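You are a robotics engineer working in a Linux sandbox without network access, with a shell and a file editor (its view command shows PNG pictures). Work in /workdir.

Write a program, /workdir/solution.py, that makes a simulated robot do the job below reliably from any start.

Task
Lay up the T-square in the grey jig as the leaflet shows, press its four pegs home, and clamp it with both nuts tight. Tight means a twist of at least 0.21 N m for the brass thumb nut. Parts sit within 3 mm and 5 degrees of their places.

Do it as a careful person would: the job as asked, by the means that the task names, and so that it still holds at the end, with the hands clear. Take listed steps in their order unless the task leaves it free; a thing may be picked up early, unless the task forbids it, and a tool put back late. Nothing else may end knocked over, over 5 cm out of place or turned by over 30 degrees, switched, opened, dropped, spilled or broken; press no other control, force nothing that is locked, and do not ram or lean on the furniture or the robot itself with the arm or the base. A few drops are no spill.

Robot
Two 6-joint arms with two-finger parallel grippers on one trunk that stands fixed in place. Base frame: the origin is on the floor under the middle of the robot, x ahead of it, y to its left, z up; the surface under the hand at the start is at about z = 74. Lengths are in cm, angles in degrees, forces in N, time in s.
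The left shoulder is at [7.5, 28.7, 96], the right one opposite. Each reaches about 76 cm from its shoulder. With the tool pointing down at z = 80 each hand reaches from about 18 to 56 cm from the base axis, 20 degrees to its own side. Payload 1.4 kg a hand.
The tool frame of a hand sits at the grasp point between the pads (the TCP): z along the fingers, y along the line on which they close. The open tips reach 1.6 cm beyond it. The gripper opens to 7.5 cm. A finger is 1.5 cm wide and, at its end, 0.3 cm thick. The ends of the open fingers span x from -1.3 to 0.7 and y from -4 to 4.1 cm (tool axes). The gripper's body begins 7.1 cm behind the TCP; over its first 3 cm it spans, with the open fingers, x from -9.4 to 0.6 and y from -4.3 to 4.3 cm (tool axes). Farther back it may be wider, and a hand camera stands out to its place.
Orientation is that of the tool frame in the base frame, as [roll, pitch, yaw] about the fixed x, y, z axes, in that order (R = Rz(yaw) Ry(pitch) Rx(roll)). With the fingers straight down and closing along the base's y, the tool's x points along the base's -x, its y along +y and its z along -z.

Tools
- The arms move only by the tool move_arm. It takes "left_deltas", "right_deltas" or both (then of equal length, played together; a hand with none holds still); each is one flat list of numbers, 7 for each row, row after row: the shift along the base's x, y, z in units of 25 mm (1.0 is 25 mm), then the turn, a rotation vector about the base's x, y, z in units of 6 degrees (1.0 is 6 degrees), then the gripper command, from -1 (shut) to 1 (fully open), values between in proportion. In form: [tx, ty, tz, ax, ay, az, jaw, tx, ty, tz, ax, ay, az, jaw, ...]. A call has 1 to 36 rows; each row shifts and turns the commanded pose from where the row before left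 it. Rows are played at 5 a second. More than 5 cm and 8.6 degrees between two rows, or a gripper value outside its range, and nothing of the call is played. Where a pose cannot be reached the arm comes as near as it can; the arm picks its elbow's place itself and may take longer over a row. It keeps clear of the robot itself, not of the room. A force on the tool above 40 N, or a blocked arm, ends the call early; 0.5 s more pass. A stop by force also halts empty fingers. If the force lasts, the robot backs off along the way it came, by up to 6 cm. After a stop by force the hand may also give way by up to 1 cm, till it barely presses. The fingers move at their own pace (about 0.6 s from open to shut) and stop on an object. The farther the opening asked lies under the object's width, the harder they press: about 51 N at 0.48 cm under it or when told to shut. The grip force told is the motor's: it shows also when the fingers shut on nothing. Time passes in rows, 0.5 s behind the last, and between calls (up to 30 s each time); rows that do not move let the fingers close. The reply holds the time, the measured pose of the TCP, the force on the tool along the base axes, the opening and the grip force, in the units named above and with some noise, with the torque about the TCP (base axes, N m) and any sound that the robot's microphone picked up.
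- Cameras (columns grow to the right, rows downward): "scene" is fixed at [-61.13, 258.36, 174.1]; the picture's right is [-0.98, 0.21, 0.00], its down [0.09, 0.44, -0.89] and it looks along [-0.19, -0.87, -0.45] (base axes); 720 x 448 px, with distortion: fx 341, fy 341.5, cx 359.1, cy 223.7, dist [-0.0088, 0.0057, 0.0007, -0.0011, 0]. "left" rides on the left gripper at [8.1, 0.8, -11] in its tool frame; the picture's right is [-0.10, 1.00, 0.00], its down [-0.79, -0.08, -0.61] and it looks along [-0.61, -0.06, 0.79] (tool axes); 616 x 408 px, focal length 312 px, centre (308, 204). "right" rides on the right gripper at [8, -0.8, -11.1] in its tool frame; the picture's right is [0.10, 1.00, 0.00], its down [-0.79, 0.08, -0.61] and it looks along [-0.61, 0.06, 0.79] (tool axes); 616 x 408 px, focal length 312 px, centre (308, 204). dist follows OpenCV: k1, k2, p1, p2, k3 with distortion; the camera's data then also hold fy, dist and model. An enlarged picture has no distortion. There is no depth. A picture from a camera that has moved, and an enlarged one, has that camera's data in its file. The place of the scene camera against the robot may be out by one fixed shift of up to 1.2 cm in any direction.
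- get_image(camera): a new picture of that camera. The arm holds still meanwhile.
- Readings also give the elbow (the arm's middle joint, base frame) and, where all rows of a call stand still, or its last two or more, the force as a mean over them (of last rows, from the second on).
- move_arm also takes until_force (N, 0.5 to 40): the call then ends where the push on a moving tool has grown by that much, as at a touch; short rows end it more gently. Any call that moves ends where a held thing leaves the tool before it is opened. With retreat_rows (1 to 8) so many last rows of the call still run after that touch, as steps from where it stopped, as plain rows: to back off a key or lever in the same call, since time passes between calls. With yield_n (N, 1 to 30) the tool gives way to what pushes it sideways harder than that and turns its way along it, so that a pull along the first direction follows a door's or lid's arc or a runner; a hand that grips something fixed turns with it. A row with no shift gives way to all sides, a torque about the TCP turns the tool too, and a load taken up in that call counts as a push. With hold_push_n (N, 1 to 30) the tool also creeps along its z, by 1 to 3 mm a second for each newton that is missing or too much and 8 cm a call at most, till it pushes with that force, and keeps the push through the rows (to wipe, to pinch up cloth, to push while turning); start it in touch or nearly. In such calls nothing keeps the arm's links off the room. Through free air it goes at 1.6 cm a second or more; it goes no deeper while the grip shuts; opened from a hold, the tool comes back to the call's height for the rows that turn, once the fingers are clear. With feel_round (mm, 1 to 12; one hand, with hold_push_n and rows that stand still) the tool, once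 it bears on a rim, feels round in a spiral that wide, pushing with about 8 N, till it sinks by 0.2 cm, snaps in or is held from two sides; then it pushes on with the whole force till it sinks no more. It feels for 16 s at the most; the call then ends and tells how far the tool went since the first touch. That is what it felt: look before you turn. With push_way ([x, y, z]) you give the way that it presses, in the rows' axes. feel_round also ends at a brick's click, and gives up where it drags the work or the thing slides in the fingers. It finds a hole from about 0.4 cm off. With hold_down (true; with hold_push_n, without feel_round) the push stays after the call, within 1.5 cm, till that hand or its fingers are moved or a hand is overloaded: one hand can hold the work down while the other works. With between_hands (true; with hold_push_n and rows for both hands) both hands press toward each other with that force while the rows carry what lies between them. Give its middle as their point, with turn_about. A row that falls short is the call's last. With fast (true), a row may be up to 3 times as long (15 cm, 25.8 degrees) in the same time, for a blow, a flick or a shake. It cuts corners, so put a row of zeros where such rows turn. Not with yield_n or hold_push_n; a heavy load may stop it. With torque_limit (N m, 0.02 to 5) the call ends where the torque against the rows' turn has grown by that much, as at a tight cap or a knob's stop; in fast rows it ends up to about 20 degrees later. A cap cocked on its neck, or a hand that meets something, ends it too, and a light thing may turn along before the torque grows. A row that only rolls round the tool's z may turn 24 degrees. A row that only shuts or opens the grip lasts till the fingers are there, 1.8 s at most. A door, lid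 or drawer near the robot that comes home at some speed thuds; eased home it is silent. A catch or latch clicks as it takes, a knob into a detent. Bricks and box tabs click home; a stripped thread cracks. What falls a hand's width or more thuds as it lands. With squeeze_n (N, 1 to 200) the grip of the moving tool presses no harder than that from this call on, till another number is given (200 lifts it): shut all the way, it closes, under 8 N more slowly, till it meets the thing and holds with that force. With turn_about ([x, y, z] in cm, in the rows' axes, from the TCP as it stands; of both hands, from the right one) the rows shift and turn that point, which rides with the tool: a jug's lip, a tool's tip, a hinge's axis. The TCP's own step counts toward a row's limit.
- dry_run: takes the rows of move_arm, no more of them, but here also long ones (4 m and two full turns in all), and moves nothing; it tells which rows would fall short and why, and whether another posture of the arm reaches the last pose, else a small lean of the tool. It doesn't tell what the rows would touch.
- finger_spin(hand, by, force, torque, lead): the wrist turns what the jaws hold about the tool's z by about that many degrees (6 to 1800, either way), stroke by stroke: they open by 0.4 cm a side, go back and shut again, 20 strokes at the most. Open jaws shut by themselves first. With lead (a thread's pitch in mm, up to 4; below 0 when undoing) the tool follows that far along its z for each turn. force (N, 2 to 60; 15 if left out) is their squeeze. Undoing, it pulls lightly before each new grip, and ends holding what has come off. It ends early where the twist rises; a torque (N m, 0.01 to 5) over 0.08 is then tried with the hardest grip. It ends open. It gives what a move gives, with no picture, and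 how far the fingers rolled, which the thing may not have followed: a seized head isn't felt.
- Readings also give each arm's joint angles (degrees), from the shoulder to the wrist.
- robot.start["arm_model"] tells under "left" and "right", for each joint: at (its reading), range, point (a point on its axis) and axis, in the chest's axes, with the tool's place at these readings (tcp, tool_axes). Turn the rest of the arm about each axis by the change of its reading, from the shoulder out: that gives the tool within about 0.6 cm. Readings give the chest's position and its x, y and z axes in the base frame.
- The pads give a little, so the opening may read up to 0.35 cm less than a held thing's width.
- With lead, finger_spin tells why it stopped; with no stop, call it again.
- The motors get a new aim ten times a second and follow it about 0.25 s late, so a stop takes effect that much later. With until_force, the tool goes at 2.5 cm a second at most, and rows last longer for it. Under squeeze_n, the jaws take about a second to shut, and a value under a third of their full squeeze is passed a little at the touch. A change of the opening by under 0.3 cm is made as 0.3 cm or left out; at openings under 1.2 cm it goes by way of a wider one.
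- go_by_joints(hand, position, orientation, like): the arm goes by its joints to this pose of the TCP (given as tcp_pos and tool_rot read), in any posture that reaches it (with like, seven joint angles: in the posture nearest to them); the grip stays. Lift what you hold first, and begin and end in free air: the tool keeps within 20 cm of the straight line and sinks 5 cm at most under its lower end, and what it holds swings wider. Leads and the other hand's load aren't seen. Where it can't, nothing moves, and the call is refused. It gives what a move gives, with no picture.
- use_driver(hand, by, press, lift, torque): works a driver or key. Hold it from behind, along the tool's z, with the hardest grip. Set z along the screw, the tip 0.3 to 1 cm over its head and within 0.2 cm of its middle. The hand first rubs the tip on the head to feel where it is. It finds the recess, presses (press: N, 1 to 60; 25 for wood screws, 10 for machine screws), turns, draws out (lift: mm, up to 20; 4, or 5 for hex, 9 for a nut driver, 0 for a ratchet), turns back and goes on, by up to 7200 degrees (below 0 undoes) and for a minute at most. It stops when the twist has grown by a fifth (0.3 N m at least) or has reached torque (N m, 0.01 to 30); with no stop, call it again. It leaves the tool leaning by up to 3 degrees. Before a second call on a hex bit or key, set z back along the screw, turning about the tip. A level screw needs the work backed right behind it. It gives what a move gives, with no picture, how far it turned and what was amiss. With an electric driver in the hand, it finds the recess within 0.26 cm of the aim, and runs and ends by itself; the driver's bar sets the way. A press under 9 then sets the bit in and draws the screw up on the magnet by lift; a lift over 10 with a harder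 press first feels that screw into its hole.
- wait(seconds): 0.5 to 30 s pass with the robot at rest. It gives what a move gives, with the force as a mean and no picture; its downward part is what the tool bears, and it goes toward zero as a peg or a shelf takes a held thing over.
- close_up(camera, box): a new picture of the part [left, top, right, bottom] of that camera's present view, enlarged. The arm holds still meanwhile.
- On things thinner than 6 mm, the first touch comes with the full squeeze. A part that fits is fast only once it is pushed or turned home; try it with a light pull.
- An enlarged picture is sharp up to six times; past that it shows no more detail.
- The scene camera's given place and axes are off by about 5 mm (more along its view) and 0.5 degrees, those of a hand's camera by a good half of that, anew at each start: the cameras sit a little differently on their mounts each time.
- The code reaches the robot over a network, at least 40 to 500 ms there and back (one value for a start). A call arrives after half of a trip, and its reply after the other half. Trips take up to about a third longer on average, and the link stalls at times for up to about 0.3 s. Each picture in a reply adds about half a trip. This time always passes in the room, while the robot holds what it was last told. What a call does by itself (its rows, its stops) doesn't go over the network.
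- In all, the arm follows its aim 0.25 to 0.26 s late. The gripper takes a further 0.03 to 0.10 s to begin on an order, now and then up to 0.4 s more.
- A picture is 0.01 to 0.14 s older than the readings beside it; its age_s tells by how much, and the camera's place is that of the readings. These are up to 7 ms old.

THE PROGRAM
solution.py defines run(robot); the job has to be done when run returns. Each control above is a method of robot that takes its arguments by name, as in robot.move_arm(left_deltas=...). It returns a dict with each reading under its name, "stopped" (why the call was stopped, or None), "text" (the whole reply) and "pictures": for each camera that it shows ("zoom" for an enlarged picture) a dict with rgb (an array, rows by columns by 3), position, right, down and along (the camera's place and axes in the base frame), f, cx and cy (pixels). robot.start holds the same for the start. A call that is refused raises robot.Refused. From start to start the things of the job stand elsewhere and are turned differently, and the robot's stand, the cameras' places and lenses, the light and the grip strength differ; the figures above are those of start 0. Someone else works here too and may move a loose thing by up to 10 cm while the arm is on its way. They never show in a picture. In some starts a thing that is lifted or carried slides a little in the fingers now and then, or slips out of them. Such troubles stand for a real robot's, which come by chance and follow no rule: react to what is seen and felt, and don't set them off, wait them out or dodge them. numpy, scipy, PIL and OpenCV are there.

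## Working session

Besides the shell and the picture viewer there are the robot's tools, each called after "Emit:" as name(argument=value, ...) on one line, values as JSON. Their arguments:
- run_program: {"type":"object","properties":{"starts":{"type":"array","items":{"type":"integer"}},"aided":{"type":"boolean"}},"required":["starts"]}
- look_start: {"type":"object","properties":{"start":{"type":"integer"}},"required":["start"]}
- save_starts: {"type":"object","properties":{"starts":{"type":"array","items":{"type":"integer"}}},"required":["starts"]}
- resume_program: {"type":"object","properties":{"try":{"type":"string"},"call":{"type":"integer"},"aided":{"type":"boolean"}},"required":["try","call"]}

Start 0 reads:
t: 0.0
left_tcp_pos: [25.45, 10.34, 102.26]
left_tool_rot: [179.8, 0.3, 179.8]
left_wrist_force: [-0.2, -0.5, 0.2]
left_torque: [-0.03, 0.0, 0.0]
left_grip_width: 7.5
left_finger_force: 0.2
left_joint angles: [39.7, 8.7, 0.0, 85.4, 85.8, 90.4, 39.5]
left_elbow: [10.58, 26.19, 122.11]
right_tcp_pos: [24.7, -48.2, 99.81]
right_tool_rot: [-179.5, -0.4, 179.5]
right_wrist_force: [-0.7, 0.1, 0.8]
right_torque: [0.0, 0.0, 0.0]
right_grip_width: 7.5
right_finger_force: 0.1
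right_joint angles: [-38.0, 4.9, 0.0, 95.5, 79.7, 90.6, -37.5]
right_elbow: [9.39, -32.6, 122.3]
chest position: [0.01, -0.01, 95.99]
chest axes: [[1.0, 0.0, 0.0], [0.0, 1.0, 0.0], [0.0, 0.0, 1.0]]
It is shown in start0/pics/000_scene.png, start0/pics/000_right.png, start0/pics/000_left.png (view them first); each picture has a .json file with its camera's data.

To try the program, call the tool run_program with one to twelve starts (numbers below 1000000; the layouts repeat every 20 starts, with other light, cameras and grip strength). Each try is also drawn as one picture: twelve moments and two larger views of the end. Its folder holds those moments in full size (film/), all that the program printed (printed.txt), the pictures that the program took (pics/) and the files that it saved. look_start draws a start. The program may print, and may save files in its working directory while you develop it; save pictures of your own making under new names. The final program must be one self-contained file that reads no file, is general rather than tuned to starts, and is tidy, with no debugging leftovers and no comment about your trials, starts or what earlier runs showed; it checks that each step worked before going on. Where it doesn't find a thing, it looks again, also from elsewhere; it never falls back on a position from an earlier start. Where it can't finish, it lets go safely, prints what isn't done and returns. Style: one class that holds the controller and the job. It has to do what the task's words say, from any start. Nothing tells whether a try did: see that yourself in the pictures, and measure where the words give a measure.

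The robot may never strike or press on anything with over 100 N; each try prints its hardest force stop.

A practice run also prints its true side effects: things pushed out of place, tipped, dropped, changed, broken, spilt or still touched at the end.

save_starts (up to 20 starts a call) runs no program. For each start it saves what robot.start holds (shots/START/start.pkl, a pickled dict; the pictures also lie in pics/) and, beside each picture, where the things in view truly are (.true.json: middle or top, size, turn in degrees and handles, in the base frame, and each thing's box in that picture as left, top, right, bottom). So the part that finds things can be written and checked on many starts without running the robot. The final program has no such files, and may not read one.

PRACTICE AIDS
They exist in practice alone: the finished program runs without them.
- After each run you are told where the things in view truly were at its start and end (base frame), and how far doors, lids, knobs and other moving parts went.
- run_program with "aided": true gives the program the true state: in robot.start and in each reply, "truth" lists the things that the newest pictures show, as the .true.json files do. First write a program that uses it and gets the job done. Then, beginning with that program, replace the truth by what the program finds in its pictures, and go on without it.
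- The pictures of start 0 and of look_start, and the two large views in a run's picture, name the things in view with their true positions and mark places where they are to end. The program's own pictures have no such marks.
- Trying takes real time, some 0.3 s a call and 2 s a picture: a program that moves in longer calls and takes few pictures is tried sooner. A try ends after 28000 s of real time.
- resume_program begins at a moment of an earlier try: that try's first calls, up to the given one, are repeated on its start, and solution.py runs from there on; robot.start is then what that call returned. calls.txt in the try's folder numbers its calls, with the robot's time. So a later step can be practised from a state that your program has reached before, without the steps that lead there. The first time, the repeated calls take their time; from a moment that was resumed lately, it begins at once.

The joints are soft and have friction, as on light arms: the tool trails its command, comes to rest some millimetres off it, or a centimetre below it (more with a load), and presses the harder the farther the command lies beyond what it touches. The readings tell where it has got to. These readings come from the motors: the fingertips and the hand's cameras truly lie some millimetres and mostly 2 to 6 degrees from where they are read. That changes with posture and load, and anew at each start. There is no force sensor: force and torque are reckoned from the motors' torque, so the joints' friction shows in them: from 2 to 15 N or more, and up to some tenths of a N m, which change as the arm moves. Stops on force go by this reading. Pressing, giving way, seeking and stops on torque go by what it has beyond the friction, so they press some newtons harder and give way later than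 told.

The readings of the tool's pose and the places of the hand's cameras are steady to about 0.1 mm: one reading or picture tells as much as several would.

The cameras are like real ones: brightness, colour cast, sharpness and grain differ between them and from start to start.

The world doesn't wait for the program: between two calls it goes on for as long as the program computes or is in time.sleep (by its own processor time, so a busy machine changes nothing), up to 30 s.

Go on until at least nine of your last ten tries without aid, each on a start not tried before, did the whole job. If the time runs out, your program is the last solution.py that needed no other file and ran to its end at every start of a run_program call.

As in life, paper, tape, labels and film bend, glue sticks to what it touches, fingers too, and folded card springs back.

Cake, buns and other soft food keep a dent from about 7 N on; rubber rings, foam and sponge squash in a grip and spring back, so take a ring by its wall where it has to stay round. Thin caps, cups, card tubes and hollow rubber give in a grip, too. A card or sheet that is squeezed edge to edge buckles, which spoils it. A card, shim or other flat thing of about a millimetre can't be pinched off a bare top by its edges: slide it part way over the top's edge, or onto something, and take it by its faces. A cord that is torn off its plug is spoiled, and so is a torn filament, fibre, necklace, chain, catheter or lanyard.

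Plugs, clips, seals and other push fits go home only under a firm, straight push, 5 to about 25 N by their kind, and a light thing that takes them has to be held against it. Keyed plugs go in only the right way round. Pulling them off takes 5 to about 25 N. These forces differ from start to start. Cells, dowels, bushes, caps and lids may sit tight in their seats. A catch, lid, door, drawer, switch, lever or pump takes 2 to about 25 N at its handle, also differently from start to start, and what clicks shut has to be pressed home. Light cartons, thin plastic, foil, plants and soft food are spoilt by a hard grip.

```bash
cd /workdir; ls -laR . | head -50; cat start0/pics/*.json; nproc; free -g; python3 --version
```

```text
.:
total 16
drwxr-xr-x  4 agent agent 4096 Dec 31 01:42 .
drwxr-xr-x 22 root  root  4096 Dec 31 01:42 ..
drwxr-xr-x  2 agent agent 4096 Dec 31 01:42 pics
drwxr-xr-x  3 agent agent 4096 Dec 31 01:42 start0

./pics:
total 8
drwxr-xr-x 2 agent agent 4096 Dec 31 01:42 .
drwxr-xr-x 4 agent agent 4096 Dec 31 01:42 ..

./start0:
total 12
drwxr-xr-x 3 agent agent 4096 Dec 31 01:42 .
drwxr-xr-x 4 agent agent 4096 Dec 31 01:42 ..
drwxr-xr-x 2 agent agent 4096 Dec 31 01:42 pics

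./start0/pics:
total 1168
drwxr-xr-x 2 agent agent   4096 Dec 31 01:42 .
drwxr-xr-x 3 agent agent   4096 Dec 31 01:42 ..
-rw-r--r-- 1 agent agent    197 Jan  1  1970 000_left.json
-rw-r--r-- 1 agent agent 322718 Jan  1  1970 000_left.png
-rw-r--r-- 1 agent agent    196 Jan  1  1970 000_right.json
-rw-r--r-- 1 agent agent 351776 Jan  1  1970 000_right.png
-rw-r--r-- 1 agent agent    274 Jan  1  1970 000_scene.json
-rw-r--r-- 1 agent agent 499065 Jan  1  1970 000_scene.png
{"position": [17.26, 11.13, 113.21], "right": [0.1025, 0.9947, 0.0062], "down": [0.7828, -0.0845, 0.6165], "along": [0.6138, -0.0584, -0.7873], "f": 312.4, "cx": 308.0, "cy": 204.0, "age_s": 0.028}{"position": [16.79, -48.9, 111.06], "right": [-0.0882, 0.9961, -0.0057], "down": [0.7921, 0.0736, 0.6059], "along": [0.604, 0.0489, -0.7955], "f": 312.4, "cx": 308.0, "cy": 204.0, "age_s": 0.039}{"position": [-61.13, 258.36, 174.1], "right": [-0.978, 0.2084, 0.0], "down": [0.0948, 0.4449, -0.8905], "along": [-0.1856, -0.871, -0.4549], "f": 341.0, "cx": 359.1, "cy": 223.7, "fy": 341.5, "dist": [-0.0088, 0.0057, 0.0007, -0.0011, 0], "model": "radial", "age_s": 0.042}2
               total        used        free      shared  buff/cache   available
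Mem:               3           0           3           0           0           3
Swap:              0           0           0
Python 3.13.15
```

View /workdir/start0/pics/000_scene.png

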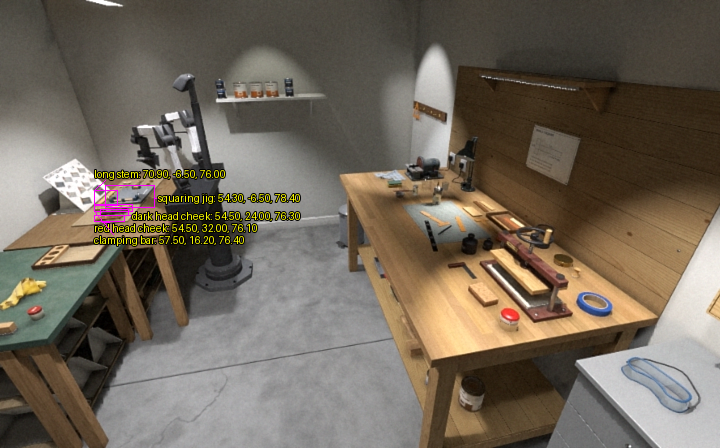

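View /workdir/start0/pics/000_right.png

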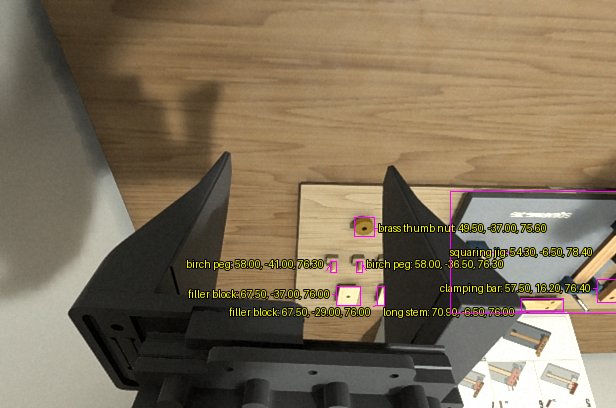

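View /workdir/start0/pics/000_left.png

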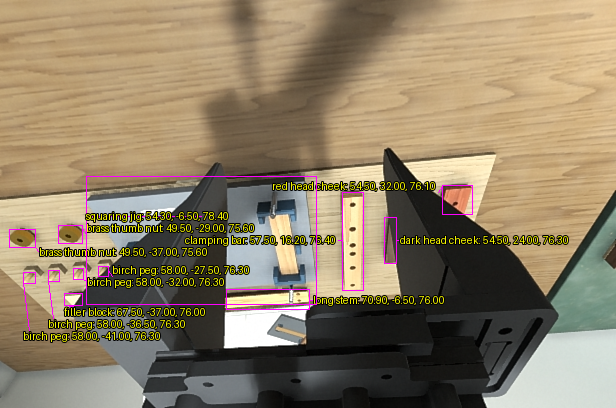

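Emit:
save_starts(starts=[0,1,2,3,4,5,6,7,8,9,10,11,12,13,14,15,16,17,18,19])

```text
shots/0: start.pkl, pics/000_scene.true.json, pics/000_right.true.json, pics/000_left.true.json
shots/1: start.pkl, pics/000_scene.true.json, pics/000_right.true.json, pics/000_left.true.json
shots/2: start.pkl, pics/000_scene.true.json, pics/000_right.true.json, pics/000_left.true.json
shots/3: start.pkl, pics/000_scene.true.json, pics/000_right.true.json, pics/000_left.true.json
shots/4: start.pkl, pics/000_scene.true.json, pics/000_right.true.json, pics/000_left.true.json
shots/5: start.pkl, pics/000_scene.true.json, pics/000_right.true.json, pics/000_left.true.json
shots/6: start.pkl, pics/000_scene.true.json, pics/000_right.true.json, pics/000_left.true.json
shots/7: start.pkl, pics/000_scene.true.json, pics/000_right.true.json, pics/000_left.true.json
shots/8: start.pkl, pics/000_scene.true.json, pics/000_right.true.json, pics/000_left.true.json
shots/9: start.pkl, pics/000_scene.true.json, pics/000_right.true.json, pics/000_left.true.json
shots/10: start.pkl, pics/000_scene.true.json, pics/000_right.true.json, pics/000_left.true.json
shots/11: start.pkl, pics/000_scene.true.json, pics/000_right.true.json, pics/000_left.true.json
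shots/12: start.pkl, pics/000_scene.true.json, pics/000_right.true.json, pics/000_left.true.json
shots/13: start.pkl, pics/000_scene.true.json, pics/000_right.true.json, pics/000_left.true.json
shots/14: start.pkl, pics/000_scene.true.json, pics/000_right.true.json, pics/000_left.true.json
shots/15: start.pkl, pics/000_scene.true.json, pics/000_right.true.json, pics/000_left.true.json
shots/16: start.pkl, pics/000_scene.true.json, pics/000_right.true.json, pics/000_left.true.json
shots/17: start.pkl, pics/000_scene.true.json, pics/000_right.true.json, pics/000_left.true.json
shots/18: start.pkl, pics/000_scene.true.json, pics/000_right.true.json, pics/000_left.true.json
shots/19: start.pkl, pics/000_scene.true.json, pics/000_right.true.json, pics/000_left.true.json
```

Emit:
look_start(start=1)

```text
t: 0.0
left_tcp_pos: [25.74, 9.09, 99.92]
left_tool_rot: [180.0, 0.3, 179.5]
left_wrist_force: [-0.3, -1.0, -0.3]
left_torque: [0.02, -0.04, 0.05]
left_grip_width: 7.5
left_finger_force: 0.1
left_joint angles: [41.1, 10.3, 0.0, 88.9, 80.6, 90.2, 40.5]
left_elbow: [11.09, 25.6, 122.0]
right_tcp_pos: [24.75, -48.16, 96.66]
right_tool_rot: [-179.9, -0.2, 179.6]
right_wrist_force: [1.3, 0.3, -0.3]
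right_torque: [0.02, 0.0, -0.03]
right_grip_width: 7.5
right_finger_force: 0.1
right_joint angles: [-38.0, 5.0, 0.0, 102.5, 72.6, 90.2, -37.6]
right_elbow: [9.39, -32.61, 122.31]
chest position: [-0.0, -0.01, 95.99]
chest axes: [[1.0, 0.0004, 0.0], [-0.0004, 1.0, 0.0], [0.0, 0.0, 1.0]]
pictures: runs/002_start1/pics/000_scene.png, runs/002_start1/pics/000_right.png, runs/002_start1/pics/000_left.png
```

```bash
cd /workdir; ls shots/0 shots/0/pics; cat shots/0/pics/000_left.true.json; echo; cat shots/0/pics/000_scene.true.json; echo; python3 -c "
import pickle
d=pickle.load(open('shots/0/start.pkl','rb'))
for k,v in d.items():
    if k=='pictures':
        for c,p in v.items(): print(c,{kk:(vv if kk!='rgb' else vv.shape) for kk,vv in p.items()})
    else: print(k,repr(v))
"; pip list 2>/dev/null
```

```text
shots/0:
pics
start.pkl

shots/0/pics:
000_left.json
000_left.png
000_left.true.json
000_right.json
000_right.png
000_right.true.json
000_scene.json
000_scene.png
000_scene.true.json
{"time_s": 0.0, "things": [{"name": "dark head cheek", "centre": [54.5, 24.0, 76.3], "size": [3.8, 15.2, 1.0], "yaw": -90.0, "tilt": 0, "foot_top_z": [75.8, 76.7], "box": [384, 217, 396, 263]}, {"name": "long stem", "centre": [70.9, -6.5, 76.0], "size": [28.0, 3.8, 0.5], "yaw": -90.0, "tilt": 0, "foot_top_z": [75.8, 76.3], "box": [226, 289, 309, 309]}, {"name": "red head cheek", "centre": [54.5, 32.0, 76.1], "size": [3.8, 15.2, 0.6], "yaw": -90.0, "tilt": 0, "foot_top_z": [75.8, 76.4], "box": [442, 185, 472, 214]}, {"name": "clamping bar", "centre": [57.5, 16.2, 76.4], "size": [3.0, 22.4, 1.2], "yaw": -90.0, "tilt": 0, "foot_top_z": [75.8, 77.0], "box": [342, 192, 363, 290]}, {"name": "filler block", "centre": [67.5, -29.0, 76.0], "size": [3.8, 5.7, 0.5], "yaw": -90.0, "tilt": 0, "foot_top_z":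 [75.8, 76.3]}, {"name": "filler block", "centre": [67.5, -37.0, 76.0], "size": [3.8, 5.7, 0.5], "yaw": -90.0, "tilt": 0, "foot_top_z": [75.8, 76.3], "box": [64, 293, 82, 305]}, {"name": "brass thumb nut", "centre": [49.5, -29.0, 75.6], "size": [3.0, 3.0, 1.5], "yaw": -90.0, "tilt": 0, "foot_top_z": [74.9, 76.4], "box": [58, 225, 82, 243]}, {"name": "brass thumb nut", "centre": [49.5, -37.0, 75.6], "size": [3.0, 3.0, 1.5], "yaw": -90.0, "tilt": 0, "foot_top_z": [74.9, 76.4], "box": [9, 229, 35, 247]}, {"name": "birch peg", "centre": [58.0, -27.5, 76.3], "size": [0.8, 0.8, 2.9], "yaw": -90.0, "tilt": 0, "foot_top_z": [74.9, 77.8], "box": [98, 266, 108, 276]}, {"name": "birch peg", "centre": [58.0, -32.0, 76.3], "size": [0.8, 0.8, 2.9], "yaw": -90.0, "tilt": 0, "foot_top_z": [74.9, 77.8], "box": [73, 268, 83, 279]}, {"name": "birch peg", "centre": [58.0, -36.5, 76.3], "size": [0.8, 0.8, 2.9], "yaw": -90.0, "tilt": 0, "foot_top_z": [74.9, 77.8], "box": [48, 270, 59, 281]}, {"name": "birch peg", "centre": [58.0, -41.0, 76.3], "size": [0.8, 0.8, 2.9], "yaw": -90.0, "tilt": 0, "foot_top_z": [74.9, 77.8], "box": [23, 272, 35, 283]}, {"name": "squaring jig", "centre": [54.3, -6.5, 78.4], "size": [32.0, 22.8, 7.1], "yaw": -90.0, "tilt": 0, "foot_top_z": [74.9, 82.0], "box": [86, 176, 316, 304]}]}
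{"time_s": 0.0, "things": [{"name": "dark head cheek", "centre": [54.5, 24.0, 76.3], "size": [3.8, 15.2, 1.0], "yaw": -90.0, "tilt": 0, "foot_top_z": [75.8, 76.7], "box": [100, 209, 128, 215]}, {"name": "long stem", "centre": [70.9, -6.5, 76.0], "size": [28.0, 3.8, 0.5], "yaw": -90.0, "tilt": 0, "foot_top_z": [75.8, 76.3], "box": [94, 190, 117, 205]}, {"name": "red head cheek", "centre": [54.5, 32.0, 76.1], "size": [3.8, 15.2, 0.6], "yaw": -90.0, "tilt": 0, "foot_top_z": [75.8, 76.4], "box": [94, 215, 124, 221]}, {"name": "clamping bar", "centre": [57.5, 16.2, 76.4], "size": [3.0, 22.4, 1.2], "yaw": -90.0, "tilt": 0, "foot_top_z": [75.8, 77.0], "box": [94, 204, 132, 211]}, {"name": "filler block", "centre": [67.5, -29.0, 76.0], "size": [3.8, 5.7, 0.5], "yaw": -90.0, "tilt": 0, "foot_top_z": [75.8, 76.3]}, {"name": "filler block", "centre": [67.5, -37.0, 76.0], "size": [3.8, 5.7, 0.5], "yaw": -90.0, "tilt": 0, "foot_top_z": [75.8, 76.3]}, {"name": "brass thumb nut", "centre": [49.5, -29.0, 75.6], "size": [3.0, 3.0, 1.5], "yaw": -90.0, "tilt": 0, "foot_top_z": [74.9, 76.4]}, {"name": "brass thumb nut", "centre": [49.5, -37.0, 75.6], "size": [3.0, 3.0, 1.5], "yaw": -90.0, "tilt": 0, "foot_top_z": [74.9, 76.4]}, {"name": "birch peg", "centre": [58.0, -27.5, 76.3], "size": [0.8, 0.8, 2.9], "yaw": -90.0, "tilt": 0, "foot_top_z": [74.9, 77.8]}, {"name": "birch peg", "centre": [58.0, -32.0, 76.3], "size": [0.8, 0.8, 2.9], "yaw": -90.0, "tilt": 0, "foot_top_z": [74.9, 77.8]}, {"name": "birch peg", "centre": [58.0, -36.5, 76.3], "size": [0.8, 0.8, 2.9], "yaw": -90.0, "tilt": 0, "foot_top_z": [74.9, 77.8]}, {"name": "birch peg", "centre": [58.0, -41.0, 76.3], "size": [0.8, 0.8, 2.9], "yaw": -90.0, "tilt": 0, "foot_top_z": [74.9, 77.8]}, {"name": "squaring jig", "centre": [54.3, -6.5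, 78.4], "size": [32.0, 22.8, 7.1], "yaw": -90.0, "tilt": 0, "foot_top_z": [74.9, 82.0], "box": [105, 185, 154, 207]}]}
stopped None
text 't: 0.0\nleft_tcp_pos: [25.45, 10.34, 102.26]\nleft_tool_rot: [179.8, 0.3, 179.8]\nleft_wrist_force: [-0.2, -0.5, 0.2]\nleft_torque: [-0.03, 0.0, 0.0]\nleft_grip_width: 7.5\nleft_finger_force: 0.2\nleft_joint angles: [39.7, 8.7, 0.0, 85.4, 85.8, 90.4, 39.5]\nleft_elbow: [10.58, 26.19, 122.11]\nright_tcp_pos: [24.7, -48.2, 99.81]\nright_tool_rot: [-179.5, -0.4, 179.5]\nright_wrist_force: [-0.7, 0.1, 0.8]\nright_torque: [0.0, 0.0, 0.0]\nright_grip_width: 7.5\nright_finger_force: 0.1\nright_joint angles: [-38.0, 4.9, 0.0, 95.5, 79.7, 90.6, -37.5]\nright_elbow: [9.39, -32.6, 122.3]\nchest position: [0.01, -0.01, 95.99]\nchest axes: [[1.0, 0.0, 0.0], [0.0, 1.0, 0.0], [0.0, 0.0, 1.0]]'
t 0.0
left_tcp_pos [25.45, 10.34, 102.26]
left_tool_rot [179.8, 0.3, 179.8]
left_wrist_force [-0.2, -0.5, 0.2]
left_torque [-0.03, 0.0, 0.0]
left_grip_width 7.5
left_finger_force 0.2
left_joint angles [39.7, 8.7, 0.0, 85.4, 85.8, 90.4, 39.5]
left_elbow [10.58, 26.19, 122.11]
right_tcp_pos [24.7, -48.2, 99.81]
right_tool_rot [-179.5, -0.4, 179.5]
right_wrist_force [-0.7, 0.1, 0.8]
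right_torque [0.0, 0.0, 0.0]
right_grip_width 7.5
right_finger_force 0.1
right_joint angles [-38.0, 4.9, 0.0, 95.5, 79.7, 90.6, -37.5]
right_elbow [9.39, -32.6, 122.3]
chest position [0.01, -0.01, 95.99]
chest axes [[1.0, 0.0, 0.0], [0.0, 1.0, 0.0], [0.0, 0.0, 1.0]]
scene {'position': array([-61.13, 258.36, 174.1 ]), 'right': array([-0.978 ,  0.2084,  0.    ]), 'down': array([ 0.0948,  0.4449, -0.8905]), 'along': array([-0.1856, -0.871 , -0.4549]), 'f': 341.0, 'cx': 359.1, 'cy': 223.7, 'fy': 341.5, 'dist': array([-0.0088,  0.0057,  0.0007, -0.0011,  0.    ]), 'model': 'radial', 'age_s': 0.042, 'rgb': (448, 720, 3)}
right {'position': array([ 16.79, -48.9 , 111.06]), 'right': array([-0.0882,  0.9961, -0.0057]), 'down': array([0.7921, 0.0736, 0.6059]), 'along': array([ 0.604 ,  0.0489, -0.7955]), 'f': 312.4, 'cx': 308.0, 'cy': 204.0, 'age_s': 0.039, 'rgb': (408, 616, 3)}
left {'position': array([ 17.26,  11.13, 113.21]), 'right': array([0.1025, 0.9947, 0.0062]), 'down': array([ 0.7828, -0.0845,  0.6165]), 'along': array([ 0.6138, -0.0584, -0.7873]), 'f': 312.4, 'cx': 308.0, 'cy': 204.0, 'age_s': 0.028, 'rgb': (408, 616, 3)}
arm_model {'left': {'at': [39.72, 8.74, 0.0, 85.39, 85.76, 90.4, 39.48], 'range': [[-148.0, 173.0], [-88.0, 118.0], [0.0, 0.0], [2.0, 175.0], [-88.0, 88.0], [2.0, 178.0], [-118.0, 118.0]], 'point': [[6.0, 30.0, -4.09], [7.54, 28.72, 0.0], [7.54, 28.72, 0.0], [10.62, 26.16, 26.09], [29.75, 10.27, 30.32], [32.8, 7.74, 22.92], [29.79, 10.27, 19.39]], 'axis': [[0.0, 0.0, -1.0], [0.639, 0.7692, 0.0], [0.0, 0.0, 0.0], [0.639, 0.7692, 0.0], [0.639, 0.7692, 0.0], [0.7692, -0.639, 0.002], [-0.006, -0.004, 1.0]], 'slides': [False, False, False, False, False, False, False], 'tcp': [25.46, 10.34, 6.26], 'tool_axes': [[-1.0, 0.0041, -0.006], [0.004, 1.0, 0.0041], [0.006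, 0.004, -1.0]]}, 'right': {'at': [-37.98, 4.89, 0.0, 95.45, 79.69, 90.61, -37.49], 'range': [[-148.0, 173.0], [-88.0, 118.0], [0.0, 0.0], [2.0, 175.0], [-88.0, 88.0], [2.0, 178.0], [-118.0, 118.0]], 'point': [[6.0, -30.0, -4.09], [7.58, -31.23, 0.0], [7.58, -31.23, 0.0], [9.35, -32.61, 26.3], [29.2, -48.11, 27.81], [32.31, -50.54, 20.4], [29.17, -48.14, 16.88]], 'axis': [[0.0, 0.0, 1.0], [0.6154, 0.7882, 0.0], [0.0, 0.0, 0.0], [0.6154, 0.7882, 0.0], [0.6154, 0.7882, 0.0], [-0.7882, 0.6154, 0.0007], [-0.0071, -0.008, -0.9999]], 'slides': [False, False, False, False, False, False, False], 'tcp': [24.68, -48.2, 3.81], 'tool_axes': [[-0.9999, 0.0085, 0.007], [0.0084, 0.9999, -0.008], [-0.0071, -0.008, -0.9999]]}}
```

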